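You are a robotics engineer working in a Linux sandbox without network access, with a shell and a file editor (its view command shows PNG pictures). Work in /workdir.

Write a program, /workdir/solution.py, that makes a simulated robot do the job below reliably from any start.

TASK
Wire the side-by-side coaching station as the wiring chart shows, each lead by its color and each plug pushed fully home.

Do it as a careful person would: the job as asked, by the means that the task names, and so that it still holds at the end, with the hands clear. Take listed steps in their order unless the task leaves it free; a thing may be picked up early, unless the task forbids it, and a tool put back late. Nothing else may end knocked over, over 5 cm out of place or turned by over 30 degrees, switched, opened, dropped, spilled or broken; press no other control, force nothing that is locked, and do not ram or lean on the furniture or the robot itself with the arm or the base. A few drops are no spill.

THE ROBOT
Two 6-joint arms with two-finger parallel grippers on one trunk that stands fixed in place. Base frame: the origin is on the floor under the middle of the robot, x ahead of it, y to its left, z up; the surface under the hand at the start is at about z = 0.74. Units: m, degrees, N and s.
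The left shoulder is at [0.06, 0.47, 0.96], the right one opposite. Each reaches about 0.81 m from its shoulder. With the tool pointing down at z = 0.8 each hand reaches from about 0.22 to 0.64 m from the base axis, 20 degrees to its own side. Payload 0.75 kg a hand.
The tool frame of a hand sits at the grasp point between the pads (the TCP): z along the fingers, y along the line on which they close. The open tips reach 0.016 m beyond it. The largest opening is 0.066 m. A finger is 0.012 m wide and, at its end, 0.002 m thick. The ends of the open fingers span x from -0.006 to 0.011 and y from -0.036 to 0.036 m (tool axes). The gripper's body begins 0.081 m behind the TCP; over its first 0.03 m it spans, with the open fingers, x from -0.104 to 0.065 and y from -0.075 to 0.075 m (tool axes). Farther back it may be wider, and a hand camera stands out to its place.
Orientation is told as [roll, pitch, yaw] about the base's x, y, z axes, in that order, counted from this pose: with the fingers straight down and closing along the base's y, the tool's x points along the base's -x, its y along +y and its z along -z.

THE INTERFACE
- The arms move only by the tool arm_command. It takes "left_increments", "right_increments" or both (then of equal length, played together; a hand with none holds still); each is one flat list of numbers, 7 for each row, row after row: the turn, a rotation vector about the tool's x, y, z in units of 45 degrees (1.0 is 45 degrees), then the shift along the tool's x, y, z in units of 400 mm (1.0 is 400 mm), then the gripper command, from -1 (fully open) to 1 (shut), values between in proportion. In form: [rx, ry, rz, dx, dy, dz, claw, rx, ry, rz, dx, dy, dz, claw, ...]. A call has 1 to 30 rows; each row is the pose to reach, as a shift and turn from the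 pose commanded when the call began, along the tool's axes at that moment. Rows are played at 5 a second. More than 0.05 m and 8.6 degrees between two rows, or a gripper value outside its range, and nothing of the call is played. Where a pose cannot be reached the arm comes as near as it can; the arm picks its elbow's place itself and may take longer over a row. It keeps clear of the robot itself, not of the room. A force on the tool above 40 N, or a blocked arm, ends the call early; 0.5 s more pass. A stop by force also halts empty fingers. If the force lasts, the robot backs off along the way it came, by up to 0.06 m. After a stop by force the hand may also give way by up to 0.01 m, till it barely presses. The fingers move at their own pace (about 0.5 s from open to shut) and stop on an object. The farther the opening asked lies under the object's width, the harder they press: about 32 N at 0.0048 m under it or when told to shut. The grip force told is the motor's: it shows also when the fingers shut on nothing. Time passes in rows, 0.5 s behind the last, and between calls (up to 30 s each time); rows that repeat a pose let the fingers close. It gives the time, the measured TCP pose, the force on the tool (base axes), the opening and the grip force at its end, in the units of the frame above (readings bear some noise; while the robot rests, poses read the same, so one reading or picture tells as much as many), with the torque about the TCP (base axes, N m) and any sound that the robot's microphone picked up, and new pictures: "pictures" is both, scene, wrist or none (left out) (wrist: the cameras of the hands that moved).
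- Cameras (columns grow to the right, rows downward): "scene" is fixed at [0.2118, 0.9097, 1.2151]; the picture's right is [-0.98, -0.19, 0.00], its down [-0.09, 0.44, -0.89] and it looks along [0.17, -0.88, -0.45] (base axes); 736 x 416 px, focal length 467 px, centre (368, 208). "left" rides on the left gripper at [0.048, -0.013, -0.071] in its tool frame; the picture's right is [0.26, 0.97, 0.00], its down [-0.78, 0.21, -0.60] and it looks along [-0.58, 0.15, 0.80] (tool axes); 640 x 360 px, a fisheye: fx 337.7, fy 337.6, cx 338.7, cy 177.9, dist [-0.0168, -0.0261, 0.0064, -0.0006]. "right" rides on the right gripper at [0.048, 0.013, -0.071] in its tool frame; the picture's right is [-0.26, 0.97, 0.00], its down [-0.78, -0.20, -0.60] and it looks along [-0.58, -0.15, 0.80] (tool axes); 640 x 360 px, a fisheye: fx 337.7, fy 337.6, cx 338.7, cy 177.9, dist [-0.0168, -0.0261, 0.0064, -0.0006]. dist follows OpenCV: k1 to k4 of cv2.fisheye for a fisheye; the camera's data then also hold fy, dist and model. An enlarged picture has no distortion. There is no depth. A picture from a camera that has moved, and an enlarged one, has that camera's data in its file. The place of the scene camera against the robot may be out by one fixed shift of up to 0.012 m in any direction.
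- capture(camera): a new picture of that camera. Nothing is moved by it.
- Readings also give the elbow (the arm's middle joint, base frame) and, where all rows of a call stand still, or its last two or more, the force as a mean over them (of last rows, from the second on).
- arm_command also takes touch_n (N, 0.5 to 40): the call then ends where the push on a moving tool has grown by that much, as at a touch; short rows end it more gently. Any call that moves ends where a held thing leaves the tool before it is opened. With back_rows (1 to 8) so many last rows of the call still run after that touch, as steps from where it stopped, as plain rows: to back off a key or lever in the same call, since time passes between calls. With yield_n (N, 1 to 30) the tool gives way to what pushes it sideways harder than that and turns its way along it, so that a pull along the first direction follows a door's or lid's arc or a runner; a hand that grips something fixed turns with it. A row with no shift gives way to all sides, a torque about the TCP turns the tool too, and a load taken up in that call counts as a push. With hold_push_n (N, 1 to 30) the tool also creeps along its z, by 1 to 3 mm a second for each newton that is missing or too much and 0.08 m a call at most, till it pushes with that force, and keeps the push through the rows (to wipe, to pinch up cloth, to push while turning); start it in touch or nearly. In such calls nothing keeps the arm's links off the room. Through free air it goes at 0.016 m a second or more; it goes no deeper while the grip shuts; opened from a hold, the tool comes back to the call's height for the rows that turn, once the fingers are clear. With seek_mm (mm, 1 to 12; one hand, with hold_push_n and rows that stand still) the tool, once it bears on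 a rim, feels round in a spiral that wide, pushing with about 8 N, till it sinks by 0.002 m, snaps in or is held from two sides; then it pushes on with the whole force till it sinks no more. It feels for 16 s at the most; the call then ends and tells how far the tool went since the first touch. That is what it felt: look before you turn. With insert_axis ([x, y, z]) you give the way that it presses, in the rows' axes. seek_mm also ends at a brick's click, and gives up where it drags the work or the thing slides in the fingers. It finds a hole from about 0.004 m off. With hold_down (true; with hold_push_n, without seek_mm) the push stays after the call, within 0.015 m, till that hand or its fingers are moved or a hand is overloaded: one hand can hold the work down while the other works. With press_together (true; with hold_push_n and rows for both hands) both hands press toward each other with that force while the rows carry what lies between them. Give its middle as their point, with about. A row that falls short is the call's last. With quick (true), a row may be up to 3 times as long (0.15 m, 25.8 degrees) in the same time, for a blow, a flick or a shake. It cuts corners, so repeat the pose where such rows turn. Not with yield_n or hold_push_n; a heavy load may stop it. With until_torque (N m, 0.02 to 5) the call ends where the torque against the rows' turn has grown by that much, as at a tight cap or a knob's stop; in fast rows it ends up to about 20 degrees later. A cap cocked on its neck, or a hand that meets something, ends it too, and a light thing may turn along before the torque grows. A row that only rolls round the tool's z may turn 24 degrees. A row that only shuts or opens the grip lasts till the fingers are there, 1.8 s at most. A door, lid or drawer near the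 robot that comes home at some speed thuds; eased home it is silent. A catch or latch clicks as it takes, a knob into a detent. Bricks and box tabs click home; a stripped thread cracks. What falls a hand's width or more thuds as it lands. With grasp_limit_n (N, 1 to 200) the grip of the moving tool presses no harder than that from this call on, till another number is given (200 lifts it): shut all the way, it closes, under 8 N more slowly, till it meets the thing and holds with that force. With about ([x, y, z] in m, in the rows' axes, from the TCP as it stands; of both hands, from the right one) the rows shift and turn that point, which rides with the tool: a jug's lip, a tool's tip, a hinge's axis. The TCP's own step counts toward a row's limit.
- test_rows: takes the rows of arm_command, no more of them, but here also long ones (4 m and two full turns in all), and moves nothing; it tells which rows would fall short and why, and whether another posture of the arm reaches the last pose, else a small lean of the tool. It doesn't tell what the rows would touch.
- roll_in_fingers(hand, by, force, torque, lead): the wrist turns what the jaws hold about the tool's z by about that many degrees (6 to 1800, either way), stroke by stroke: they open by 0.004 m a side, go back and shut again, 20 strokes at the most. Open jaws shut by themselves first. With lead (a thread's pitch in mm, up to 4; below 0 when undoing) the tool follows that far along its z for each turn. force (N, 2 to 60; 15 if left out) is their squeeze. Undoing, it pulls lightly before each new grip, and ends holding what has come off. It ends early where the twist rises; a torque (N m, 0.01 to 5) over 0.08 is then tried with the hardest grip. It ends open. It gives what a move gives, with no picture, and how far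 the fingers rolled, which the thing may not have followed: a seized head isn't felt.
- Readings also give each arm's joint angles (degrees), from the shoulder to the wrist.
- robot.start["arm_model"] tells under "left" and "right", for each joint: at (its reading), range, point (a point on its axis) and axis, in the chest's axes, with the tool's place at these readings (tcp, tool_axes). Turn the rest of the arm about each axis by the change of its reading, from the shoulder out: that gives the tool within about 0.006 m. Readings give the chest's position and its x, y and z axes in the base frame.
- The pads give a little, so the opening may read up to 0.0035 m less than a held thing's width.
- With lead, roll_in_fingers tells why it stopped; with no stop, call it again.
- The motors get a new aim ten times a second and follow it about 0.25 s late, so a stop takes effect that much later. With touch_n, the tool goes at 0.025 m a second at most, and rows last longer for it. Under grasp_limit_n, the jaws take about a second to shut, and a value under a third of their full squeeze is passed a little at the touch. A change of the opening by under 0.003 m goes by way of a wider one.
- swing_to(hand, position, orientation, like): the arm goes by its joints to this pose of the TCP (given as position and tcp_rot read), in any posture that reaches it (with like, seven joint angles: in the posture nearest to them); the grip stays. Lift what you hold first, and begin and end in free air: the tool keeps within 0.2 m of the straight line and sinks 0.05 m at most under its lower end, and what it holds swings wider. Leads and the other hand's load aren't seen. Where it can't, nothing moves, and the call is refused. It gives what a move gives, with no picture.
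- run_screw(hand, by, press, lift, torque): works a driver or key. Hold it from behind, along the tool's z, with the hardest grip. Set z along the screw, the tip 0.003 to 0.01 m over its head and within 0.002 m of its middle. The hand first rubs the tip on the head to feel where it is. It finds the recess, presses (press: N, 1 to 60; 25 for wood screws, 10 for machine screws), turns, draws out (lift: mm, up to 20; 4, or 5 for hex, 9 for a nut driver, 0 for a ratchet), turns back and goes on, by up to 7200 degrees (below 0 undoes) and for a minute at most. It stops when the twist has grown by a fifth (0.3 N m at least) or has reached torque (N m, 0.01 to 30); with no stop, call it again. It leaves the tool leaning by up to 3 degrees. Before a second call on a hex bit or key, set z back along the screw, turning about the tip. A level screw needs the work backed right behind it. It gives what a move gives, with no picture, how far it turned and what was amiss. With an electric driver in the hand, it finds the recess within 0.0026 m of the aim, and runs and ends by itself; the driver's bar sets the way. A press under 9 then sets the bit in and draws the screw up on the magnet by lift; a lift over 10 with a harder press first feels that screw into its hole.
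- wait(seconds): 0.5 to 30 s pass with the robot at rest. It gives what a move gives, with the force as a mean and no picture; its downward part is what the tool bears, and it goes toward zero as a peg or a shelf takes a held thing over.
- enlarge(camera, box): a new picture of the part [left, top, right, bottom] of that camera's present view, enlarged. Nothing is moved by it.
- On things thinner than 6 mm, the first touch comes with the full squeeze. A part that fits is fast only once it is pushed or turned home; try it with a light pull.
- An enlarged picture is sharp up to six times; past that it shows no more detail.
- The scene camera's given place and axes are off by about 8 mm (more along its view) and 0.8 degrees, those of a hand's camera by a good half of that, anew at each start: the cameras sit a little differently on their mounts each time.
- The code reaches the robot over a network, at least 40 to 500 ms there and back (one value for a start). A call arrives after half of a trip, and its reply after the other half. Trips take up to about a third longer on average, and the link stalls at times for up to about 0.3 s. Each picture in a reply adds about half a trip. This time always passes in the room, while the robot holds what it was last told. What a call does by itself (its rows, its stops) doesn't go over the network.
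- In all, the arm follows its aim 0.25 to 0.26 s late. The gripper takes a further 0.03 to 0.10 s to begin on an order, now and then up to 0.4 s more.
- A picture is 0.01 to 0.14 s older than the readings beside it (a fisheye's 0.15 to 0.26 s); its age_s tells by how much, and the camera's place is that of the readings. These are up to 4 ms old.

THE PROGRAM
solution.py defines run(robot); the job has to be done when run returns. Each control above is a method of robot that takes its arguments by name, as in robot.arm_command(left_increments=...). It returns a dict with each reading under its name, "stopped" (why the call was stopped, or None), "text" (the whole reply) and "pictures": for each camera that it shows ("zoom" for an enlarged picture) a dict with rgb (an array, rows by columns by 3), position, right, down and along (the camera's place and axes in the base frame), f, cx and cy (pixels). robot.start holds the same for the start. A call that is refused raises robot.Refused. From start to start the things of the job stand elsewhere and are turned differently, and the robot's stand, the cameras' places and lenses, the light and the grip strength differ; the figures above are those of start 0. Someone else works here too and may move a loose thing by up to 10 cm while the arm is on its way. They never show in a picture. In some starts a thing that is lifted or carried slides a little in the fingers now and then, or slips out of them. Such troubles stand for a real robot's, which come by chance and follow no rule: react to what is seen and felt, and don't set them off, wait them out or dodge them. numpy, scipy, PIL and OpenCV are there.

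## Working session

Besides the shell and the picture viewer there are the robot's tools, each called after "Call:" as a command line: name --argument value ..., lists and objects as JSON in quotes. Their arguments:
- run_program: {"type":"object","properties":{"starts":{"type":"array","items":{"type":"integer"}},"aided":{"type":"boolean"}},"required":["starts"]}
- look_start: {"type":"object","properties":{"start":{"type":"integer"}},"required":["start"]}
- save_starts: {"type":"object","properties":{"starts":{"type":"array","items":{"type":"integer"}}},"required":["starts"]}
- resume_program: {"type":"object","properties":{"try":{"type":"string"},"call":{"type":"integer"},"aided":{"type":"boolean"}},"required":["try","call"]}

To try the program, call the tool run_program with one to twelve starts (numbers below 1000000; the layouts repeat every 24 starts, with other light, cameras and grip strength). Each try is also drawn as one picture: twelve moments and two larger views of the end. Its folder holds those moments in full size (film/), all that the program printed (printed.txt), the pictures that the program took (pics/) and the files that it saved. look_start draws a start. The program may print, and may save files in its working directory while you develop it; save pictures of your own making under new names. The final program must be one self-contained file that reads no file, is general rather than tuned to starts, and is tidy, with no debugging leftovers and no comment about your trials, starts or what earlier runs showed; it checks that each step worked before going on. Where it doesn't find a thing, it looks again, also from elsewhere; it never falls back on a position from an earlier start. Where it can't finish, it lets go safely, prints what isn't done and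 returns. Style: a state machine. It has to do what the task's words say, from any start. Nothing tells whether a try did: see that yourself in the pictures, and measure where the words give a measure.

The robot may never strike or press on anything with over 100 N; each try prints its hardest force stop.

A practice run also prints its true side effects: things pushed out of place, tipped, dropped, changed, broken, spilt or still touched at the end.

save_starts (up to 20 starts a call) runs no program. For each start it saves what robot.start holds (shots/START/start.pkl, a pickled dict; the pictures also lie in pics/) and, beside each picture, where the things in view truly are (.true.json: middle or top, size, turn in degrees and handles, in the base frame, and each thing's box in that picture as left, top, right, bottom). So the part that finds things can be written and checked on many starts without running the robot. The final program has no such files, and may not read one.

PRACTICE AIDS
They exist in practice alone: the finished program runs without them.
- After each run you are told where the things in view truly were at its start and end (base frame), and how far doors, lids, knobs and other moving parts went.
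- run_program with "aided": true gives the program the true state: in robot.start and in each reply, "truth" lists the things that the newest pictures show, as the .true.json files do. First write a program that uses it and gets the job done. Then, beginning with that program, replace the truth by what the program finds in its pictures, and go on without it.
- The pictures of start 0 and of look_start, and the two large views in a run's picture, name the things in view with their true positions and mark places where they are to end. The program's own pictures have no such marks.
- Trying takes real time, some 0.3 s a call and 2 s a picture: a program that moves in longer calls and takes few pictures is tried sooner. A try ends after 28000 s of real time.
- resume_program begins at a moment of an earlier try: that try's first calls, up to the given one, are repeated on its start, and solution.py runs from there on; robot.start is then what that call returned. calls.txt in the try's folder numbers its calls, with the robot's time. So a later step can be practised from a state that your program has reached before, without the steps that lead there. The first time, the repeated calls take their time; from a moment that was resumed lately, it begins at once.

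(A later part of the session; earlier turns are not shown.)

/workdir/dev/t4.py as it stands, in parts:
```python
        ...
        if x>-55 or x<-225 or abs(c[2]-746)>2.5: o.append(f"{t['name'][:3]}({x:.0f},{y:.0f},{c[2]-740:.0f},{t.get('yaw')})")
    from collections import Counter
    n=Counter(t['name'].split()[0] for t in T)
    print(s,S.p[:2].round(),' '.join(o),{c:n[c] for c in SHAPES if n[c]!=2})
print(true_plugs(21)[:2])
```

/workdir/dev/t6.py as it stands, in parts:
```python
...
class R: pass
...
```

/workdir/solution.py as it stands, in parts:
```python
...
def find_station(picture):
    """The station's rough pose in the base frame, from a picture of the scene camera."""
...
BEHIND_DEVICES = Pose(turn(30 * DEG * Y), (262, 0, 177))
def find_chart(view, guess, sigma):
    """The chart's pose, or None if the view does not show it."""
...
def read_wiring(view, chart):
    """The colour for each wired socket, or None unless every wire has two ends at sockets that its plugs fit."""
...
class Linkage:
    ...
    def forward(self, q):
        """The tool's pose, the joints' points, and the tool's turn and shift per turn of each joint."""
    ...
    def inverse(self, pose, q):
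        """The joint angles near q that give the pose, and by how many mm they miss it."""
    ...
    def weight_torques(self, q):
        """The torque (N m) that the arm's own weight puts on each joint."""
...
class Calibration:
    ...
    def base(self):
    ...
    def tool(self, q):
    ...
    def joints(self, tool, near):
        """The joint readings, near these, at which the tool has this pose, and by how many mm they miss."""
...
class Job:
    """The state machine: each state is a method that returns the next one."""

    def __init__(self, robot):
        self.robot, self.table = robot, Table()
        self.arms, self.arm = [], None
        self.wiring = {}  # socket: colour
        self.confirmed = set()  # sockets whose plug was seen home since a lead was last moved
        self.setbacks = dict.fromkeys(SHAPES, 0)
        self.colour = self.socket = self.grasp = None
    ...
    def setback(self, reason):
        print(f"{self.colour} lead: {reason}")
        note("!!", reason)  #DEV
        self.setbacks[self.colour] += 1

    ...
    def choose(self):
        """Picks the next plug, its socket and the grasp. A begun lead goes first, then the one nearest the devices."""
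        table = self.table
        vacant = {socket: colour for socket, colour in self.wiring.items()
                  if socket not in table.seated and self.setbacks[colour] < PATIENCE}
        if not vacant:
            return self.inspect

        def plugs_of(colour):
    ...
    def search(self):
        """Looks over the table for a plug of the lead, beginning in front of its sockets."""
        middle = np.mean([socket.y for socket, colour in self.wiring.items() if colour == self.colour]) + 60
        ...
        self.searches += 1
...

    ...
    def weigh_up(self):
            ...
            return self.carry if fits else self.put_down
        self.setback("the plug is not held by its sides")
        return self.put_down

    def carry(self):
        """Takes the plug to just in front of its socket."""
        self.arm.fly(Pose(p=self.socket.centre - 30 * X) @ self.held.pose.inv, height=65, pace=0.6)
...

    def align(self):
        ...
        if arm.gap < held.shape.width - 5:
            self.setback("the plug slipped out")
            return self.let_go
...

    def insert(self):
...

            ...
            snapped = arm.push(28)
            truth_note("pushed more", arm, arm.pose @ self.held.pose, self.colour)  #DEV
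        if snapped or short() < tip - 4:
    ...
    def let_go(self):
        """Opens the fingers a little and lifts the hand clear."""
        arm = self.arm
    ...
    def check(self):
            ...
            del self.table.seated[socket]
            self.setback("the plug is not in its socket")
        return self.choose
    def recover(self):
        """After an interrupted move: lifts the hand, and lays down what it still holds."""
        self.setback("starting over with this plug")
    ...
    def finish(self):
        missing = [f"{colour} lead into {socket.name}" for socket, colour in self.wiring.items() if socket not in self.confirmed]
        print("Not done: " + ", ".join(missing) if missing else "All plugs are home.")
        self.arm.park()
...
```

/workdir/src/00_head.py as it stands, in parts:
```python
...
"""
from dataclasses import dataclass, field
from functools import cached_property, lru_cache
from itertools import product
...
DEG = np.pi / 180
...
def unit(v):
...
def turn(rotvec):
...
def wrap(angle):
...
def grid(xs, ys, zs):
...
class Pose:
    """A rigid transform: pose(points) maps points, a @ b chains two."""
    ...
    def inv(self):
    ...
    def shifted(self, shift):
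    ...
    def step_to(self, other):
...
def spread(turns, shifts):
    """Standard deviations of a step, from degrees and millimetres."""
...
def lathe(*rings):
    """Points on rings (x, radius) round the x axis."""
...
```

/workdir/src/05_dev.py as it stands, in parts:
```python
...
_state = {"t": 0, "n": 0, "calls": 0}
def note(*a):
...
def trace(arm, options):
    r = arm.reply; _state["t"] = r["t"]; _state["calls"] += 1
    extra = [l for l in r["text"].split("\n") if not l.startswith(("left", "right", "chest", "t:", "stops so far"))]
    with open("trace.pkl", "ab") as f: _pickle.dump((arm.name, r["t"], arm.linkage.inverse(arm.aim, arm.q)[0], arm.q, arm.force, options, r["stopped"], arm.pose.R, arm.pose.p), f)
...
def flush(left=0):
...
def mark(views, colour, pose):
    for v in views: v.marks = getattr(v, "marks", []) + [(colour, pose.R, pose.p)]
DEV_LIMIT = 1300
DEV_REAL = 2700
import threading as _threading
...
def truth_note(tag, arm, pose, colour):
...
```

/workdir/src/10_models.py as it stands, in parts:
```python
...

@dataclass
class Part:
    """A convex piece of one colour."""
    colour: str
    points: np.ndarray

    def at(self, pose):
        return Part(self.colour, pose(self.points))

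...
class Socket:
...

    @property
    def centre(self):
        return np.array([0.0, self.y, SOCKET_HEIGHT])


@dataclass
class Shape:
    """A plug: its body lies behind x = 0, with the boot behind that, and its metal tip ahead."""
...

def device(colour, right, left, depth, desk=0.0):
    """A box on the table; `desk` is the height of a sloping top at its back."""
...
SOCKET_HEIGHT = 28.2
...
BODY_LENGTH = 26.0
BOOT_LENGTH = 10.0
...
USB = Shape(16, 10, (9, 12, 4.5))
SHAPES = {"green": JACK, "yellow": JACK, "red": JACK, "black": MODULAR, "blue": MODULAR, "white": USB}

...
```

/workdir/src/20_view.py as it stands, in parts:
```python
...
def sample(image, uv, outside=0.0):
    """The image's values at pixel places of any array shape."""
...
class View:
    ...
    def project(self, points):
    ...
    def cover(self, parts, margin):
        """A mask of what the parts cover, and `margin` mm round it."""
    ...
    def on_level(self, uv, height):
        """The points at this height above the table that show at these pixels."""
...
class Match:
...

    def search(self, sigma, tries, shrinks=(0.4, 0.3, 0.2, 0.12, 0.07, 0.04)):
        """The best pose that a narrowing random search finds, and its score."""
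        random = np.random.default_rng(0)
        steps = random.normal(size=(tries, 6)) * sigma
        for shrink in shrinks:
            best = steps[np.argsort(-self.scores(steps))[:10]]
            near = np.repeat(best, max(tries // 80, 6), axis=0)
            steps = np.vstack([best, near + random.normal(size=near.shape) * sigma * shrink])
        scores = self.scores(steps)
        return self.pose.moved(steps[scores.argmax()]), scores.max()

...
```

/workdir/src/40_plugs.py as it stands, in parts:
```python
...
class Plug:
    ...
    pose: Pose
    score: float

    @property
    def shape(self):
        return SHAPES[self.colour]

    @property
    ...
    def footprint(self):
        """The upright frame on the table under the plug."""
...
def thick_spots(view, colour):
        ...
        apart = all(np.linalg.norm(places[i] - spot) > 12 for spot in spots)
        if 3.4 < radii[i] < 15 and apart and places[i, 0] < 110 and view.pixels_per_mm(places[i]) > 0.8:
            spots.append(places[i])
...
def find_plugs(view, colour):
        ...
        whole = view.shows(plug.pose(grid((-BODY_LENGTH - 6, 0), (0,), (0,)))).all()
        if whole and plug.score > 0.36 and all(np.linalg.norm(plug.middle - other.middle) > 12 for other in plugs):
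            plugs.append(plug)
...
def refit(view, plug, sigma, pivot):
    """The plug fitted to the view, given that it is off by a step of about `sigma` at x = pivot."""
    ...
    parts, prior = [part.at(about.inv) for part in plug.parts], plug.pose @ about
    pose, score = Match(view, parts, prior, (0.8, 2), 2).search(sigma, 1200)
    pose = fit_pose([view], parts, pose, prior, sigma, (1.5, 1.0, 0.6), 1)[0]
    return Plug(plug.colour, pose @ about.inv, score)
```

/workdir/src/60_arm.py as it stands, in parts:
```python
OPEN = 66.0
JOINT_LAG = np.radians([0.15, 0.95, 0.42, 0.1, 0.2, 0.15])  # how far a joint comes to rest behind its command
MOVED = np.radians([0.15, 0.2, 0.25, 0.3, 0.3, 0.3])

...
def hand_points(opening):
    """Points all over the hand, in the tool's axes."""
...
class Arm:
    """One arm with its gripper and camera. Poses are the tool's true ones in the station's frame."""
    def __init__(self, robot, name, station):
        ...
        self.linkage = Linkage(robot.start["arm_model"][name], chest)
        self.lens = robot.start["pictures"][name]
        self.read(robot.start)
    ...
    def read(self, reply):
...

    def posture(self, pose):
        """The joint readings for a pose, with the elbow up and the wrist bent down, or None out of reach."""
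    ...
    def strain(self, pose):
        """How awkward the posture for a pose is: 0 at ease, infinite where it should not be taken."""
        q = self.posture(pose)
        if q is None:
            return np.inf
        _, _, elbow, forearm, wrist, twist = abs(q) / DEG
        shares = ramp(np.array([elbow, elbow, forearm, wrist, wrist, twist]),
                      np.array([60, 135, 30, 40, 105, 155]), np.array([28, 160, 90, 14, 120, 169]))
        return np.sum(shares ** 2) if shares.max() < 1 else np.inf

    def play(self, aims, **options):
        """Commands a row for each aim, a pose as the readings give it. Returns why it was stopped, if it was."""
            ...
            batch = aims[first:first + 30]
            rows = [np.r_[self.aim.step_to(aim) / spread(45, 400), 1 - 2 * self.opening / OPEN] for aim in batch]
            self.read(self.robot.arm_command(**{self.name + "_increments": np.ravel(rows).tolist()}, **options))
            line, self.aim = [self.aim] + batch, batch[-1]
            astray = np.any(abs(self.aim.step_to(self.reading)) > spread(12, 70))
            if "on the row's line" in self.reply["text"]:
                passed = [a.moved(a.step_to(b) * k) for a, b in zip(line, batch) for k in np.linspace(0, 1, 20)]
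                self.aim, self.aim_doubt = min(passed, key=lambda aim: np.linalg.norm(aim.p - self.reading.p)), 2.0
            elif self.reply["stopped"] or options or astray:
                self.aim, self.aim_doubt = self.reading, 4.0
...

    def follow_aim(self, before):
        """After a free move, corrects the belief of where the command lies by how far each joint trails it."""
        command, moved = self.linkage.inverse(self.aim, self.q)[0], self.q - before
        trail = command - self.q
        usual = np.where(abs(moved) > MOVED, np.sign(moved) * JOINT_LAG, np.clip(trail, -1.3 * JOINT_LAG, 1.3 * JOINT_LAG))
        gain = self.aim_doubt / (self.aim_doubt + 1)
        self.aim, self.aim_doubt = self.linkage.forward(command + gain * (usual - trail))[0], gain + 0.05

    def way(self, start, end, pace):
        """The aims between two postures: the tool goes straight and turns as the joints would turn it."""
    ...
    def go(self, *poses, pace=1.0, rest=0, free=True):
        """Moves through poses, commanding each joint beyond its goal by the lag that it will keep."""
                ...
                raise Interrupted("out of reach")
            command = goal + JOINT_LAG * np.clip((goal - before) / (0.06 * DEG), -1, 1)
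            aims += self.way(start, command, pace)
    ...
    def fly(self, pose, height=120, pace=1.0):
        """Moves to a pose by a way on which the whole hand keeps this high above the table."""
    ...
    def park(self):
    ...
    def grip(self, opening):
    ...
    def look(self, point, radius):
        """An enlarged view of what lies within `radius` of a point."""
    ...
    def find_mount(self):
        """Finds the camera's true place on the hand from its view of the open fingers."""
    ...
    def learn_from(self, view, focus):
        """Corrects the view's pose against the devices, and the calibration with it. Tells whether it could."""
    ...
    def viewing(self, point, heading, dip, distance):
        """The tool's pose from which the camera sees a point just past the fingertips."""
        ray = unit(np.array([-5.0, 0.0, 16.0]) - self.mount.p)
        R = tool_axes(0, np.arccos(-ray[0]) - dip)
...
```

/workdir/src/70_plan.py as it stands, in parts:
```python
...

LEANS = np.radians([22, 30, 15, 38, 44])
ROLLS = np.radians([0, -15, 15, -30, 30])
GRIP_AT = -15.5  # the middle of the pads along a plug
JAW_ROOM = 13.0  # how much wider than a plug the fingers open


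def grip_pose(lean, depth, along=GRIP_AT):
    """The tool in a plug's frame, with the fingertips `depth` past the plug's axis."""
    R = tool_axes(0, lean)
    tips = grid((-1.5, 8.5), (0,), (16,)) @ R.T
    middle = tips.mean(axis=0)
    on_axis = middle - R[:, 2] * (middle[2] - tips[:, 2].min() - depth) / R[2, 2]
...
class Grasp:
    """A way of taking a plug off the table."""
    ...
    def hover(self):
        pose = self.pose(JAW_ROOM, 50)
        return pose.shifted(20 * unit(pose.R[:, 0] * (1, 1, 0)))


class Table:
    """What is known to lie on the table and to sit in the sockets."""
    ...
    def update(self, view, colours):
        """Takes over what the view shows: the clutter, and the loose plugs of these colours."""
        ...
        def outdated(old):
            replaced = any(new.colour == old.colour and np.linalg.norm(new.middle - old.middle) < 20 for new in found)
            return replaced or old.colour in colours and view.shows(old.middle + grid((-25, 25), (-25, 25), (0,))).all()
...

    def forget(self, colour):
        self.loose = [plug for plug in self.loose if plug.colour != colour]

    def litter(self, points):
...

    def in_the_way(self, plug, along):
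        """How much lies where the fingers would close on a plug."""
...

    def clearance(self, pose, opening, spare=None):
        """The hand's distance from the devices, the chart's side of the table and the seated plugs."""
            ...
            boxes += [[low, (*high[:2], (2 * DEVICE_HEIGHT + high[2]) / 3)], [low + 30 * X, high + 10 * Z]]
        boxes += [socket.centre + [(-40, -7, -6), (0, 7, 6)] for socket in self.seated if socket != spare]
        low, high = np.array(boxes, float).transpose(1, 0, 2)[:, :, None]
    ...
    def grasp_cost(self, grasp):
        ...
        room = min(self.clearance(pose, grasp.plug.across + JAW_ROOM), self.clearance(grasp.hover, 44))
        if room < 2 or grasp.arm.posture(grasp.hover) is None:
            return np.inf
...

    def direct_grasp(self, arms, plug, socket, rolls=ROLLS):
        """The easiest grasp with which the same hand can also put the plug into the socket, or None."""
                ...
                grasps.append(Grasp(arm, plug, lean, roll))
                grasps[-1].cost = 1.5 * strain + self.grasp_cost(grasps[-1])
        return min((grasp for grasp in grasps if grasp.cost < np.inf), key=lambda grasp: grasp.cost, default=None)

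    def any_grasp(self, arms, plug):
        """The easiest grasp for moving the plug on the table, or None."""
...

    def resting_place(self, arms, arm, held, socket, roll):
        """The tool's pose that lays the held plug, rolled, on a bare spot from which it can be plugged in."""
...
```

```bash
cd /workdir && cat > dev/ed.py <<'E'
import re
def sub(f,a,b,n=1):
    f='/workdir/src/'+f;s=open(f).read(); assert a in s,(f,a); open(f,'w').write(s.replace(a,b,n))
def func(f,name,new):
    """replace a whole def (top level or method) by new text"""
    f='/workdir/src/'+f;L=open(f).read().split('\n')
    i=[k for k,l in enumerate(L) if re.match(r' *def %s\('%name,l)];assert len(i)==1,(name,i);i=i[0];ind=len(L[i])-len(L[i].lstrip());j=i+1
    while j<len(L) and (not L[j].strip() or len(L[j])-len(L[j].lstrip())>ind): j+=1
    while not L[j-1].strip(): j-=1
    open(f,'w').write('\n'.join(L[:i]+(new.strip('\n').split('\n') if new else [])+L[j+(not new):]))
E
python - <<'E'
import sys;sys.path.insert(0,'dev')
from ed import *
sub('00_head.py','from dataclasses import dataclass, field\n','from collections import Counter\nfrom dataclasses import dataclass, replace\n')
# models
sub('10_models.py','''def device(colour''','''class Cord(Shape):
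    """A short piece of cable, which is found and gripped like a plug's body."""

    def parts(self, colour):
        return [Part(colour, lathe((-BODY_LENGTH, self.width / 2), (0, self.width / 2)))]


def device(colour''')
sub('10_models.py','SHAPES = {','CORD = Cord(4, 4, (0, 0, 0), round=True)\nCORD_LENGTH = 400.0\nSHAPES = {')
# view
sub('20_view.py','''    def search(self, sigma, tries, shrinks=(0.4, 0.3, 0.2, 0.12, 0.07, 0.04)):
        """The best pose that a narrowing random search finds, and its score."""
''','''    def search(self, sigma, tries, shrinks=(0.4, 0.3, 0.2, 0.12, 0.07, 0.04), leash=0.0):
        """The best pose that a narrowing random search finds, and its score. A step of one sigma costs `leash`."""
        def rated(steps):
            return self.scores(steps) - leash * np.linalg.norm(steps / (sigma + 1e-9), axis=1)

''')
sub('20_view.py','np.argsort(-self.scores(steps))','np.argsort(-rated(steps))')
sub('20_view.py','        scores = self.scores(steps)\n','        scores = rated(steps)\n')
# plugs
sub('40_plugs.py','''    score: float

    @property
    def shape(self):
        return SHAPES[self.colour]
''','''    score: float = 1.0
    shape: Shape = None

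    def __post_init__(self):
        self.shape = self.shape or SHAPES[self.colour]
''')
sub('40_plugs.py','plug.score > 0.36','plug.score > 0.39')
sub('40_plugs.py','and places[i, 0] < 110','and -310 < places[i, 0] < 110')
sub('40_plugs.py','.search(sigma, 1200)','.search(sigma, 1200, leash=0.03)')
sub('40_plugs.py','return Plug(plug.colour, pose @ about.inv, score)','return replace(plug, pose=pose @ about.inv, score=score)')
open('src/40_plugs.py','a').write('''def follow_cord(view, plug):
    """Places 5 mm apart along a plug's cable, taken to lie on the table, as far as the view shows it."""
    boot, place = view.on_level(view.project(plug.pose(np.outer((-BODY_LENGTH, -BODY_LENGTH - BOOT_LENGTH), X))), 2.0)
    heading, path, blind = np.arctan2(*(place - boot)[1::-1]), [place], 0
    bends, likeness = np.radians(np.arange(-40, 41, 4)), view.likeness(plug.colour) * (view.hidden == 0)
    while len(path) < CORD_LENGTH / 5 and blind < 6:
        ways = turn(np.outer(heading + bends, Z))
        lines = path[-1] + grid(range(2, 13), (-5, 0, 5), (0,)) @ np.swapaxes(ways, 1, 2)
        right, middle, left = np.moveaxis(sample(likeness, view.project(lines)).reshape(len(bends), -1, 3), 2, 0)
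        scores = np.mean(middle - 0.7 * np.minimum(left, right) - 0.15 * (left + right), axis=1) - 0.2 * abs(bends)
        blind = 0 if scores.max() > 0.25 else blind + 1
        heading += bends[scores.argmax()]
        path.append(path[-1] + 5 * ways[scores.argmax(), :, 0])
    return np.array(path[:len(path) - blind])


def cord_pieces(path, colour):
    """The straight pieces of a cable, heading toward the path's start, with their distances from it."""
    for i in range(3, len(path) - 3):
        chord = path[i - 3] - path[i + 3]
        if np.linalg.norm(chord) > 28.5:
            pose = Pose(turn(np.arctan2(chord[1], chord[0]) * Z), path[i] + unit(chord) * BODY_LENGTH / 2)
            yield 5.0 * i, Plug(colour, pose, shape=CORD)


''')
# arm
sub('60_arm.py','''JOINT_LAG = np.radians([0.15, 0.95, 0.42, 0.1, 0.2, 0.15])  # how far a joint comes to rest behind its command
''','''JOINT_LAG = np.radians([0.15, 0.5, 0.42, 0.1, 0.2, 0.15])  # how far a joint comes to rest behind its command
LAG_PER_TORQUE = np.radians([0, 0.085, 0, 0, 0, 0])
PLATE = np.array([(-500, -900, 0), (186, 900, 840)])  # the robot's own plate, in the base frame
''')
sub('60_arm.py','''    def posture(self, pose):''','''    def lag(self, q):
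        return JOINT_LAG + LAG_PER_TORQUE * abs(self.linkage.weight_torques(q))

    def posture(self, pose):''')
sub('60_arm.py','''        q = self.posture(pose)
        if q is None:
            return np.inf
''','''        hand = (self.calibration.base.inv @ pose)(hand_points(30))
        q = self.posture(pose) if np.linalg.norm(hand - np.clip(hand, *PLATE), axis=1).min() > 5 else None
        if q is None:
            return np.inf
''')
sub('60_arm.py','np.array([60, 135, 30, 40, 105, 155]), np.array([28, 160, 90, 14, 120, 169])','np.array([60, 135, 30, 32, 105, 155]), np.array([32, 160, 90, 11, 120, 169])')
sub('60_arm.py','''    def play(self, aims, **options):''','''    def rows(self, aims):
        rows = [np.r_[self.aim.step_to(aim) / spread(45, 400), 1 - 2 * min(self.opening / OPEN, 1)] for aim in aims]
        return {self.name + "_increments": np.ravel(rows).tolist()}

    def can_reach(self, pose):
        """Asks the robot itself whether it gets from here to a pose nearby."""
        aim = self.linkage.forward(self.calibration.joints(pose, self.q)[0])[0]
        return "fall short" not in self.robot.test_rows(**self.rows([aim]))["text"]

    def play(self, aims, **options):''')
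sub('60_arm.py','''            rows = [np.r_[self.aim.step_to(aim) / spread(45, 400), 1 - 2 * self.opening / OPEN] for aim in batch]
            self.read(self.robot.arm_command(**{self.name + "_increments": np.ravel(rows).tolist()}, **options))
''','''            self.read(self.robot.arm_command(**self.rows(batch), **options))
''')
sub('60_arm.py','''            astray = np.any(abs(self.aim.step_to(self.reading)) > spread(12, 70))
''','')
sub('60_arm.py','''elif self.reply["stopped"] or options or astray:''','''elif "now the measured" in self.reply["text"] or np.any(abs(self.aim.step_to(self.reading)) > spread(12, 70)):''')
func('60_arm.py','follow_aim','''
    def follow_aim(self, before):
        """After a free move, corrects the belief of where the command lies by how far each joint trails it."""
        command, moved, lag = self.linkage.inverse(self.aim, self.q)[0], self.q - before, self.lag(self.q)
        trail = command - self.q
        usual = np.where(abs(moved) > MOVED, np.sign(moved) * lag, np.clip(trail, -1.2 * lag, 1.2 * lag))
        gain = 1.0 if abs(usual - trail).max() > 2 * DEG else self.aim_doubt / (self.aim_doubt + 1)
        self.aim, self.aim_doubt = self.linkage.forward(command + gain * (usual - trail))[0], gain + 0.6
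''')
sub('60_arm.py','goal + JOINT_LAG * np.clip','goal + self.lag(goal) * np.clip')
func('60_arm.py','push','''
    def shift(self, *shifts):
        """Shifts the command through these offsets, as far as the arm can follow."""
        corners = np.vstack([np.zeros(3), *shifts]) @ self.calibration.base.R
        self.play([self.aim.shifted(offset) for a, b in zip(corners, corners[1:])
                   for offset in np.linspace(a, b, 2 + int(np.linalg.norm(b - a) / 18))[1:]])

    def push(self, force):
        """Pushes toward the devices, feeling for a hole, and eases off again. Tells whether something snapped in."""
        start = self.reading
        self.play([self.aim] * 6, hold_push_n=force, seek_mm=1.5, insert_axis=self.pose.R[0].tolist())
        snapped = "snap" in self.reply["text"].partition("heard:")[2].split("\\n")[0]
        if not self.reply["stopped"]:
            self.aim, self.aim_doubt = self.aim.shifted(self.reading.p - start.p - self.force[0] / 3 * X), 4.0
        for _ in range(3):
            if self.force[0] < -8:
                self.shift(self.force[0] / 4 * X)
        return snapped
''')
sub('60_arm.py','np.array([-5.0, 0.0, 16.0])','np.array([24.0, 0.0, 16.0])')
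sub('05_dev.py','''("left", "right", "chest",''','''("left_", "right_", "left joints", "right joints", "chest",''')
# planner
func('70_plan.py','resting_place','''
    def set_down(self, arm, pose):
        """The pose lowered till the fingertips all but touch the table, or None if the arm cannot take it at ease."""
        pose = pose.shifted((2.5 - pose(hand_points(round(arm.gap + 6)))[:, 2].min()) * Z)
        return pose if arm.strain(pose) < 1.2 and self.clearance(pose, 30) > 8 else None

    def resting_place(self, arms, arm, held, socket, roll):
        """The tool's pose that lays the held plug, rolled, on a bare spot from which it can be plugged in."""
        now = arm.pose @ held.pose
        anchors = [end.centre for end, colour in self.seated.items() if colour == held.colour]
        spots = [Pose(turn(heading * DEG * Z), (x, y, held.shape.height / 2))
                 for x, y, heading in product(range(-160, -60, 25), range(-420, 440, 30), range(-90, 181, 30))]

        def trouble(spot):
            taut = any(np.linalg.norm(spot.p - anchor) > 300 for anchor in anchors)
            way = np.linalg.norm(spot.p - now.p) + 1.5 * abs(spot.p[1] - socket.y) + 2 * shove(now, spot.p)
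            turning = abs(wrap(spot.heading - now.heading)) + 0.8 * abs(spot.heading)
            return 10 * taut + 12 * self.litter(spot(AROUND_PLUG)) + way / 300 + turning / 3

        fallback = None
        for spot in sorted(spots, key=trouble)[:400]:
            pose = self.set_down(arm, spot @ Pose(turn(roll * X)) @ held.pose.inv)
            if pose and self.direct_grasp(arms, replace(held, pose=spot), socket, (0,), 2.5):
                return pose
            fallback = fallback or pose
        return fallback

    def towing_place(self, arm, held, tow):
        """The tool's pose that lays the held cable so that its plug is drawn onto a bare spot in the open."""
        now = arm.pose @ held.pose
        anchors = [end.centre - 60 * X for end, colour in self.seated.items() if colour == held.colour]
        slack = [max(CORD_LENGTH - tow.length - 40, np.linalg.norm(now.p - anchor)) for anchor in anchors]

        def trouble(spot):
            taut = any(np.linalg.norm(spot - anchor) > most for anchor, most in zip(anchors, slack))
            drawn = np.linalg.norm(spot - tow.end) - tow.length
            landing = tow.end + unit(spot - tow.end) * drawn
            outside = max(abs(landing[0] + 125) - 35, 0) + max(45 - drawn, 0)
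            litter = self.litter(landing + AROUND_PLUG) + 0.3 * self.litter(spot + AROUND_PLUG)
            return 100 * taut + outside / 20 + 6 * litter + np.linalg.norm(spot - now.p) / 200

        for spot in sorted(grid(range(-200, -50, 20), range(-480, 500, 20), (2,)), key=trouble)[:60]:
            swing = wrap(np.arctan2(*(tow.end - spot)[1::-1]) - now.heading)
            for share in (0.7, 0.35, 0):
                pose = self.set_down(arm, Pose(turn((now.heading + share * swing) * Z), spot) @ held.pose.inv)
                if pose:
                    return pose
        return None
''')
sub('70_plan.py','LEANS = np.radians([22, 30, 15, 38, 44])','LEANS = np.radians([22, 30, 16, 38, 44])')
sub('70_plan.py','''JAW_ROOM = 13.0  # how much wider than a plug the fingers open
''','''JAW_ROOM = 13.0  # how much wider than a plug the fingers open
AROUND_PLUG = grid(range(-33, 18, 3), range(-21, 22, 3), (0,))


def shove(pose, goal):
    """How far a move to the goal drives a plug back along its stiff cable, whose loop then pushes other things."""
    return max((pose.p - goal) @ pose.R[:, 0], 0)
''')
sub('70_plan.py','''class Table:''','''@dataclass
class Tow:
    """A plug that is to be drawn by its cable: where it is or was lost from sight, and how far it is from the grip."""
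    end: np.ndarray
    length: float


class Table:''')
sub('70_plan.py','socket, rolls=ROLLS):','socket, rolls=ROLLS, limit=np.inf):')
sub('70_plan.py','''grasps[-1].cost = 1.5 * strain + self.grasp_cost(grasps[-1])
        return min((grasp for grasp in grasps if grasp.cost < np.inf)''','''grasps[-1].cost = 1.5 * strain + 0.4 * (lean < LEANS[0]) + self.grasp_cost(grasps[-1])
        return min((grasp for grasp in grasps if grasp.cost < limit)''')
sub('70_plan.py','''        pose = self.pose(JAW_ROOM, 50)
        return pose.shifted(20 * unit(pose.R[:, 0] * (1, 1, 0)))''','''        pose = self.pose(JAW_ROOM, 50)
        return pose.shifted(-30 * pose.R[:, 2] * (1, 1, 0))''')
sub('70_plan.py','''        if room < 2 or grasp.arm.posture(grasp.hover) is None:''','''        if room < 2 or grasp.arm.strain(grasp.hover) == np.inf:''')
sub('70_plan.py','''    def forget(self, colour):
        self.loose = [plug for plug in self.loose if plug.colour != colour]
''','''    def plugs(self, colour):
        """The likeliest loose plugs of a lead."""
        clearest = sorted((plug for plug in self.loose if plug.colour == colour), key=lambda plug: -plug.score)
        return clearest[:2 - list(self.seated.values()).count(colour)]

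    def forget(self, plug):
        self.loose = [other for other in self.loose if other.colour != plug.colour or np.linalg.norm(other.middle - plug.middle) > 8]
''')
sub('70_plan.py','np.linalg.norm(new.middle - old.middle) < 20','np.linalg.norm(new.middle - old.middle) < 12')
E
cat > src/80_job.py <<'E'
# ---------------------------------------------------------------- the job

PATIENCE = 12  # setbacks with one lead before it is given up
MOST_STEPS = 900
MOST_INTERRUPTIONS = 20


class Job:
    """The state machine: each state is a method that returns the next one."""

    def __init__(self, robot):
        self.robot, self.table = robot, Table()
        station = find_station(robot.start["pictures"]["scene"])
        self.arms = [Arm(robot, name, station) for name in ("left", "right")]
        self.arm = self.arms[1]  # the arm that is over the table; the other is parked
        self.wiring = {}  # socket: colour
        self.confirmed = set()  # sockets whose plug was seen home since a lead was last moved
        self.setbacks, self.presses = Counter(), Counter()
        self.colour = self.socket = self.grasp = self.tow = None
        self.held = None  # what is in the fingers, with its pose in the tool's axes
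        self.misses = 0

    def run(self):
        state, interruptions = self.calibrate, 0
        for _ in range(MOST_STEPS):
            note("==", state.__name__, self.colour, self.socket and self.socket.name, self.setbacks[self.colour])  #DEV
            if _state["t"] > DEV_LIMIT or state.__name__ == DEV_STOP: break  #DEV
            try:
                state = state()
            except (Interrupted, self.robot.Refused) as reason:
                self.setback(f"a move was interrupted ({reason})")
                state, interruptions = self.recover, interruptions + 1
            if state is None or interruptions > MOST_INTERRUPTIONS:
                break
        self.finish()

    def finish(self):
        """Lets go, takes the hand clear and tells what is not done."""
        for step in [self.put_down, self.let_go] * (self.held is not None) + [self.arm.park]:
            try:
                step()
            except (Interrupted, self.robot.Refused) as reason:
                print("A last move was interrupted:", reason)
        missing = [f"{colour} lead into {socket.name}" for socket, colour in self.wiring.items() if socket not in self.confirmed]
        if missing or not self.wiring:
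            print("Not done, or not seen done:", ", ".join(missing) or "all leads; the chart was not read")
        else:
            print("All plugs are home.")

    def use(self, arm):
        if arm is not self.arm:
            self.arm.park()
        self.arm = arm
        return arm

    def face(self, point, distance, heading, dip, arms=None):
        """Takes a hand to where its camera sees the point from about that direction (degrees)."""
        options = []
        for arm, swing, nod in product(arms or self.arms, (0, -25, 25, -50, 50, -80, 80, 180), (0, -12, 12)):
            pose = arm.viewing(point, (heading + swing) * DEG, (dip + nod) * DEG, distance)
            change = min(abs(swing), 220 - abs(swing)) / 50 + abs(nod) / 20 + 1.5 * (arm is not self.arm)
            options.append((arm.strain(pose) + change + 20 - self.table.clearance(pose, OPEN), arm, pose))
        _, arm, pose = min(options, key=lambda option: option[0])
        self.use(arm).opening = OPEN
        arm.fly(pose)
        return arm

    def setback(self, reason, weight=1.0):
        print(f"{self.colour} lead: {reason}" if self.colour else reason)
        note("!!", reason)  #DEV
        self.setbacks[self.colour] += weight

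    # States that look round

    def calibrate(self):
        """Calibrates each arm against the devices."""
        for arm in self.arms:
            mounted, learnt = False, 0
            for y, heading, dip, distance in CALIBRATION_VIEWS:
                focus = np.array([0, arm.side * y, SOCKET_HEIGHT])
                self.face(focus, distance, arm.side * heading, dip, [arm])
                mounted = mounted or arm.find_mount()
                learnt += arm.learn_from(arm.look(focus, 170), focus)
                if learnt == 4:
                    break
        return self.read_chart

    def read_chart(self):
        """Reads from the chart which colour goes into which socket."""
        for y, heading, dip in ((0, 25, 30), (120, -25, 30), (-120, 10, 35), (60, 40, 25), (-60, -40, 25)):
            guess = BEHIND_DEVICES.shifted(y * Y)
            arm = self.face(guess.p, 520, heading, dip)
            chart = find_chart(arm.look(guess.p, 360), guess, spread((3, 1, 5), (25, 80, 10)))
            if chart:
                view = arm.look(chart.p, 240)
                chart = find_chart(view, chart, spread(1, 5))
            if chart and (wiring := read_wiring(view, chart)):
                self.wiring = wiring
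                note("wiring", list(wiring.values()))  #DEV
                return self.survey
        return None

    def survey(self):
        """Looks over the table for all plugs."""
        for y in (-290, -110, 70, 250, 430):
            self.scan(y, 70, SHAPES)
        return self.choose

    def scan(self, y, heading, colours):
        point = np.array([-125, y, 0])
        view = self.face(point, 300, -np.copysign(heading, y), 72).look(point, 175)
        self.arm.learn_from(view, np.array([0, np.clip(y, -360, 360), SOCKET_HEIGHT]))
        return self.table.update(view, colours)

    def search(self):
        """Looks over the table for a plug of the lead, beginning in front of its sockets."""
        middle = np.mean([socket.y for socket, colour in self.wiring.items() if colour == self.colour]) + 60
        heading = (70, 20, 110)[int(self.setbacks[self.colour]) % 3]
        for y in middle + np.array([0, 190, -190, 380, -380]):
            if abs(y) < 600 and self.scan(y, heading, [self.colour]):
                return self.choose
        self.setback("no loose plug is in sight")
        return self.choose_cord

    # States that take a plug

    def choose(self):
        """Picks the next plug, its socket and the grasp. A begun lead goes first, then the one nearest the devices."""
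        table = self.table
        vacant = {socket: colour for socket, colour in self.wiring.items()
                  if socket not in table.seated and self.setbacks[colour] < PATIENCE}
        if not vacant:
            return self.inspect

        def turn_of(colour):
            nearest = max((plug.middle[0] for plug in table.plugs(colour)), default=-400)
            covered = sum(table.in_the_way(plug)[0] for plug in table.plugs(colour))
            return self.setbacks[colour] // 4, colour != self.colour, colour not in table.seated.values(), 400 * covered - nearest

        self.colour, self.tow = min(vacant.values(), key=turn_of), None
        plugs, sockets = table.plugs(self.colour), [socket for socket in vacant if vacant[socket] == self.colour]
        options = []
        for plug, socket in product(plugs, sockets):
            direct = table.direct_grasp(self.arms, plug, socket)
            grasp, hindrance = direct or table.any_grasp(self.arms, plug), table.in_the_way(plug)[0]
            crossed = sum(plug.footprint.inv(other.middle)[1] for other in plugs) * sum(end.y - socket.y for end in sockets) < -1
            if grasp and hindrance < 0.3 + 0.04 * self.setbacks[self.colour]:
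                trouble = 3 * (direct is None) + 4 * crossed + 8 * hindrance + shove(plug.pose, socket.centre) / 50
                options.append((grasp.cost + trouble - 2 * plug.score, grasp, socket))
        if not options:
            return self.choose_cord if plugs else self.search
        _, self.grasp, self.socket = min(options, key=lambda option: option[0])
        note("grasp", self.grasp.arm.name, self.grasp.plug.middle, self.grasp.plug.pose.heading / DEG, "lean", self.grasp.lean / DEG, "roll", self.grasp.roll / DEG, self.grasp.backward, _)  #DEV
        return self.approach

    def choose_cord(self):
        """For a plug that is out of sight or cannot be gripped, picks a piece of its cable to draw it out by."""
        table = self.table
        stuck = table.plugs(self.colour)
        seated = [Plug(colour, Pose(p=socket.centre)) for socket, colour in table.seated.items() if colour == self.colour]
        self.setback("drawing a plug out by its cable", 0.5)
        options = []
        for plug in (stuck or seated)[:1]:
            point = plug.footprint(-100 * X)
            view = self.face(point, 300, -np.copysign(70, point[1]), 75).look(point, 190)
            table.update(view, [self.colour])
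            path = follow_cord(view, plug)
            if stuck:
                end, unseen = plug.middle, 25
            else:
                path = path[np.cumprod(path[:, 0] > -265) > 0][::-1]
                end, unseen = path[0], CORD_LENGTH + 25 - 5 * len(path)
            for length, piece in list(cord_pieces(path, self.colour))[:40:2]:
                hindrance = table.in_the_way(piece)[0]
                if hindrance < 0.2 and len(options) < 5 and (grasp := table.any_grasp(self.arms, piece)):
                    options.append((grasp.cost + 12 * hindrance + length / 40, grasp, Tow(end, unseen + length)))
                    mark([view], "cord", piece.pose @ Pose(p=(-13, 0, 0)))  #DEV
        if not options:
            return self.choose
        _, self.grasp, self.tow = min(options, key=lambda option: option[0])
        note("cord", self.grasp.arm.name, self.grasp.plug.middle, self.grasp.plug.pose.heading / DEG, "lean", self.grasp.lean / DEG, "roll", self.grasp.roll / DEG, self.grasp.backward, self.tow)  #DEV
        return self.approach

    def approach(self):
        """Hovers over the plug and makes sure that it still lies there and can be gripped."""
        table, grasp, arm = self.table, self.grasp, self.use(self.grasp.arm)
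        arm.opening = 44
        arm.fly(grasp.hover)
        view = arm.look(grasp.plug.middle, 60)
        table.forget(grasp.plug)
        found = table.update(view, [self.colour])
        if self.tow:
            found = [refit(view, grasp.plug, spread((0.1, 0.1, 5), (0.1, 5, 0.1)), -BODY_LENGTH / 2)]
            mark([view], "cord", found[0].pose @ Pose(p=(-13, 0, 0))); note("cord score", found[0].score)  #DEV
        for plug in found:
            if plug.score > 0.25 and np.all(abs(grasp.plug.footprint.step_to(plug.footprint)) < spread(15, 18)):
                grasp.plug = refit(view, plug, spread(0.5, 0.4), -BODY_LENGTH / 2)
                hindrance, grasp.along = table.in_the_way(grasp.plug)
                truth_note("hover", arm, grasp.plug.pose, self.colour); note("hindrance", hindrance, grasp.along)  #DEV
                if hindrance < 0.3 + 0.04 * self.setbacks[self.colour] and table.grasp_cost(grasp) < np.inf:
                    return self.take if arm.can_reach(grasp.pose(JAW_ROOM, 1)) else self.choose_cord
        self.setback("it does not lie as it was seen", 0.25)
        return self.choose

    def take(self):
        """Lowers the fingertips to the table either side of the plug, grips it and lifts it."""
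        grasp, arm, plug = self.grasp, self.arm, self.grasp.plug
        arm.opening = plug.across + JAW_ROOM
        for height in (24, 19, 15):
            arm.go(grasp.pose(JAW_ROOM, height), pace=0.4)
            if abs(arm.pose.step_to(grasp.pose(JAW_ROOM, height))[4]) < 2:
                break
        self.confirmed.clear()
        self.table.forget(plug)
        arm.go(grasp.pose(JAW_ROOM, 5), pace=0.2, free=False)
        arm.opening, goal = plug.across + 7, grasp.pose(5)
        for height in (0.5, -1.5, -3):
            arm.go(goal.shifted(height * Z), pace=0.2, free=False)
            if arm.pose.p[2] < goal.p[2] + 1.5 or arm.force[2] > 9:
                break
        aloft = max(arm.pose.p[2] - goal.p[2], 0)
        arm.grip(0)
        self.held = replace(plug, pose=goal.shifted(aloft * Z).inv @ grasp.axis)
        truth_note("gripped", arm, arm.pose @ self.held.pose, self.colour); note("aloft", aloft, arm.gap)  #DEV
        arm.go(arm.pose.shifted(15 * Z), grasp.hover, pace=0.3)
        self.misses = 0
        return self.weigh_up

    def weigh_up(self):
        """Tells from the finger gap what is held and how."""
        arm, shape = self.arm, self.held.shape
        if arm.thickness < 0.6 * shape.height:
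            self.setback("it is not in the fingers")
            return self.let_go
        if self.tow:
            return self.put_down
        if abs(arm.thickness - shape.width) > 1:
            self.setback("the plug is not held by its sides")
            return self.put_down
        return self.carry if self.can_plug_in() and not self.grasp.backward else self.put_down

    def can_plug_in(self):
        home = Pose(p=self.socket.centre) @ self.held.pose.inv
        return self.arm.posture(home.shifted(3 * X)) is not None and self.table.clearance(home, 24) > 0.5

    # States that plug it in

    def carry(self):
        """Takes the plug to just in front of its socket."""
        self.arm.fly(Pose(p=self.socket.centre - 31 * X) @ self.held.pose.inv, height=65, pace=0.7)
        return self.align

    def align(self):
        """Sees the plug and the socket together, and brings the tip up to the hole with all joints going forward."""
        arm, socket, held = self.arm, self.socket, self.held
        if arm.thickness < 0.6 * held.shape.height:
            self.setback("the plug slipped out")
            return self.let_go
        view = arm.look(socket.centre - 20 * X, 60)
        hand = view.hidden
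        view.hidden = hand | view.cover([part.at(arm.pose @ held.pose) for part in held.parts], 2.5)
        arm.learn_from(view, socket.centre)
        view.hidden, tool = hand, view.pose @ arm.mount.inv
        sigma = spread((0.1, 9, 2), (4, 0.4, 1.2)) if self.misses else spread((0.1, 4, 1.5), (2.5, 0.4, 0.8))
        seen = refit(view, replace(held, pose=tool @ held.pose), sigma, GRIP_AT)
        mark([view], self.colour, seen.pose); note("in hand", seen.score, held.pose.step_to(tool.inv @ seen.pose) / spread(1, 1)); truth_note("align", arm, seen.pose, self.colour)  #DEV
        if seen.score > 0.25:
            held.pose = tool.inv @ seen.pose
        if self.misses > 2 or not self.can_plug_in():
            self.setback("the plug does not go in as it is held")
            return self.put_down
        touch = arm.pose @ tool.inv @ Pose(p=socket.centre - held.shape.tip[0] * X) @ held.pose.inv
        for _ in range(3):
            for back in (11.5, 7, 2.5):
                arm.go(touch.shifted(-back * X), pace=0.3)
            if np.linalg.norm((arm.pose @ held.pose).p[1:] - (touch @ held.pose).p[1:]) < 1.3:
                break
        truth_note("before", arm, Pose(p=socket.centre - held.shape.tip[0] * X) @ held.pose.inv @ touch.inv @ arm.pose @ held.pose, self.colour)  #DEV
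        return self.insert

    def insert(self):
        """Pushes the plug in till it snaps home, or backs off if it does not enter."""
        arm = self.arm
        snapped = arm.push(16)
        truth_note("pushed", arm, arm.pose @ self.held.pose, self.colour)  #DEV
        off = (arm.pose @ self.held.pose).p - self.socket.centre
        entered = off[0] > -0.45 * self.held.shape.tip[0] and np.linalg.norm(off[1:]) < 4
        if entered and not snapped:
            snapped = arm.push(24)
            truth_note("pushed more", arm, arm.pose @ self.held.pose, self.colour)  #DEV
        if snapped or entered:
            self.table.seated[self.socket] = self.colour
            self.let_go()
            return self.choose if snapped else self.check
        mark([arm.look(self.socket.centre - 10 * X, 30)], self.colour, arm.pose @ self.held.pose)  #DEV
        arm.go(Pose(p=self.socket.centre - 31 * X) @ self.held.pose.inv, pace=0.2, rest=1)
        self.misses += 1
        return self.align

    def put_down(self):
        """Lays down what is held where the plug can be taken better; one held by its flat faces is rolled to tip over."""
        arm, held = self.arm, self.held
        if self.tow:
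            pose = self.table.towing_place(arm, held, self.tow)
        else:
            on_side = not held.shape.round and abs(arm.thickness - held.shape.height) < 1
            roll = on_side * 52 * DEG * (-1) ** int(self.setbacks[self.colour])
            pose = self.table.resting_place(self.arms, arm, held, self.socket, roll)
        self.table.loose = [plug for plug in self.table.loose if plug.colour != self.colour]
        if pose:
            arm.fly(pose.shifted(15 * Z), height=45, pace=0.6)
        arm.go(pose or self.grasp.pose(JAW_ROOM, 4), pace=0.2, free=False)
        self.setbacks[self.colour] += 0.25
        return self.let_go

    def let_go(self):
        """Opens the fingers a little and lifts the hand clear."""
        arm = self.arm
        arm.grip(np.clip(arm.gap + 10, 18, 32))
        self.held = None
        arm.shift(18 * Z - 4 * arm.pose.R[:, 2], 30 * Z - 30 * arm.pose.R[:, 2])
        return self.choose

    def recover(self):
        """After an interrupted move: lifts the hand, and lays down what it still holds."""
        arm = self.arm
        arm.shift(20 * Z - 30 * arm.pose.R[:, 2])
        if not self.wiring:
            return self.calibrate
        if self.held:
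            return self.put_down if arm.thickness > 0.6 * self.held.shape.height else self.let_go
        return self.choose

    # States that check the work

    def inspect(self):
        """Has each plug checked that has not been seen home since a lead was last moved."""
        due = [socket for socket, colour in self.table.seated.items() if socket not in self.confirmed and self.presses[socket] < 5]
        self.socket = max(due, key=lambda socket: self.arm.side * socket.y, default=None)
        return self.check if due else None

    def check(self):
        """Looks along the devices' front at how deep the plug sits in its socket, and at its neighbours."""
        socket, seated = self.socket, self.table.seated
        point = socket.centre - 10 * X - 40 * self.arm.side * Y
        view = self.face(point, 220, -np.copysign(80, socket.y), 68).look(point, 95)
        self.arm.learn_from(view, socket.centre)
        seen = {other: seated_plug(view, other, seated[other]) for other in seated if abs(other.y - point[1]) < 65}
        self.confirmed.update(other for other, plug in seen.items() if plug.score > 0.33 and plug.pose.p[0] > -1.2)
        if socket in self.confirmed:
            return self.choose
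        self.colour = seated[socket]
        if seen[socket].score > 0.25:
            self.setback("the plug is not fully home")
            self.grasp = Grasp(self.arm, seen[socket], 0, 0)
            return self.press
        del seated[socket]
        self.setback("the plug is not in its socket")
        return self.choose

    def press(self):
        """Grips a plug that stands out of its socket, by turns at its body and behind it, and pushes it home."""
        socket, plug = self.socket, self.grasp.plug
        self.presses[socket] += 1
        along = -BODY_LENGTH - 8 if self.presses[socket] % 2 else GRIP_AT - 2
        grips = [(arm, Pose(p=plug.pose.p) @ grip_pose(lean, 6, along), lean) for arm, lean in product(self.arms, LEANS)]
        arm, pose, _ = min(grips, key=lambda grip: grip[0].strain(grip[1].shifted(10 * X)) + abs(grip[2] - 26 * DEG))
        self.use(arm).opening = plug.across + JAW_ROOM
        arm.fly(pose.shifted((-12, 0, 35)))
        for offset in ((-8, 0, 18), (-4, 0, 1), (0, 0, 0)):
            arm.go(pose.shifted(offset), pace=0.3)
        arm.grip(0)
        arm.push(20)
        self.let_go()
        return self.check


def run(robot):
    Job(robot).run()
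    flush()  #DEV
E
python - <<'E'
import sys;sys.path.insert(0,'dev')
from ed import *
func('70_plan.py','in_the_way','''
    def in_the_way(self, plug):
        """How much lies where the fingers would close on a plug, at the best place along it, and that place."""
        strip = grid(np.arange(-7, 7), plug.across / 2 + np.arange(2, 9), (0,))
        strips = np.vstack([strip, strip * (1, -1, 1)])
        return min((self.litter(plug.footprint(strips + x * X)) + abs(x - GRIP_AT) / 50, x) for x in GRIP_AT + np.arange(-3, 3))
''')
sub('70_plan.py','def clearance(self, pose, opening, spare=None):','def clearance(self, pose, opening):')
sub('70_plan.py',' for socket in self.seated if socket != spare]',' for socket in self.seated]')
sub('40_plugs.py','def follow_cord','''def seated_plug(view, socket, colour):
    """The plug as the view shows it in or just in front of this socket; its score is low if there is none."""
    plug = refit(view, Plug(colour, Pose(p=socket.centre - 2 * X)), spread((0.1, 1.5, 1), (5, 0.6, 0.6)), 0)
    mark([view], colour, plug.pose); note("seat", plug.score, plug.pose.p - socket.centre, socket.name)  #DEV
    return plug


def follow_cord''')
sub('80_job.py','MOST_INTERRUPTIONS = 20\n','''MOST_INTERRUPTIONS = 20
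# For the left arm: where along the devices it looks, its camera's heading and dip in degrees, and its distance.
CALIBRATION_VIEWS = ((250, 0, 55, 340), (150, -30, 50, 320), (50, -55, 42, 300), (320, 35, 62, 280),
                     (200, -10, 70, 300), (300, -20, 45, 340), (100, -40, 60, 360), (220, 20, 50, 380))
''')
sub('60_arm.py','''    @property
    def mount(self):''','''    @property
    def thickness(self):
        """The width of what the fingers hold, allowing for the pads' give."""
        return self.gap + 1.2

    @property
    def mount(self):''')
sub('05_dev.py','DEV_LIMIT = 1300','DEV_LIMIT = 1000\nDEV_STOP = None')
sub('05_dev.py','DEV_REAL = 2700','DEV_REAL = 2400')
E
printf 'DEV_STOP="approach"\nDEV_REAL=600\n' > dev/stop.py; bash dev/build.sh dev/stop.py; python -m pyflakes solution.py 2>&1 | head; python dev/t6.py | head -3
```

```text
python3.13: No module named pyflakes
0 474 r !r22/0 . | r !r22/0 . | w r22/-15:1.9 r16/0:2.2 6
1 577 k l30/-15:1.8 r30/0:1.9 | k l30/-30:2.6 r30/0:1.7 4
2 532 r !r22/0 . | r !l22/0b r22/-30:1.8 4
```

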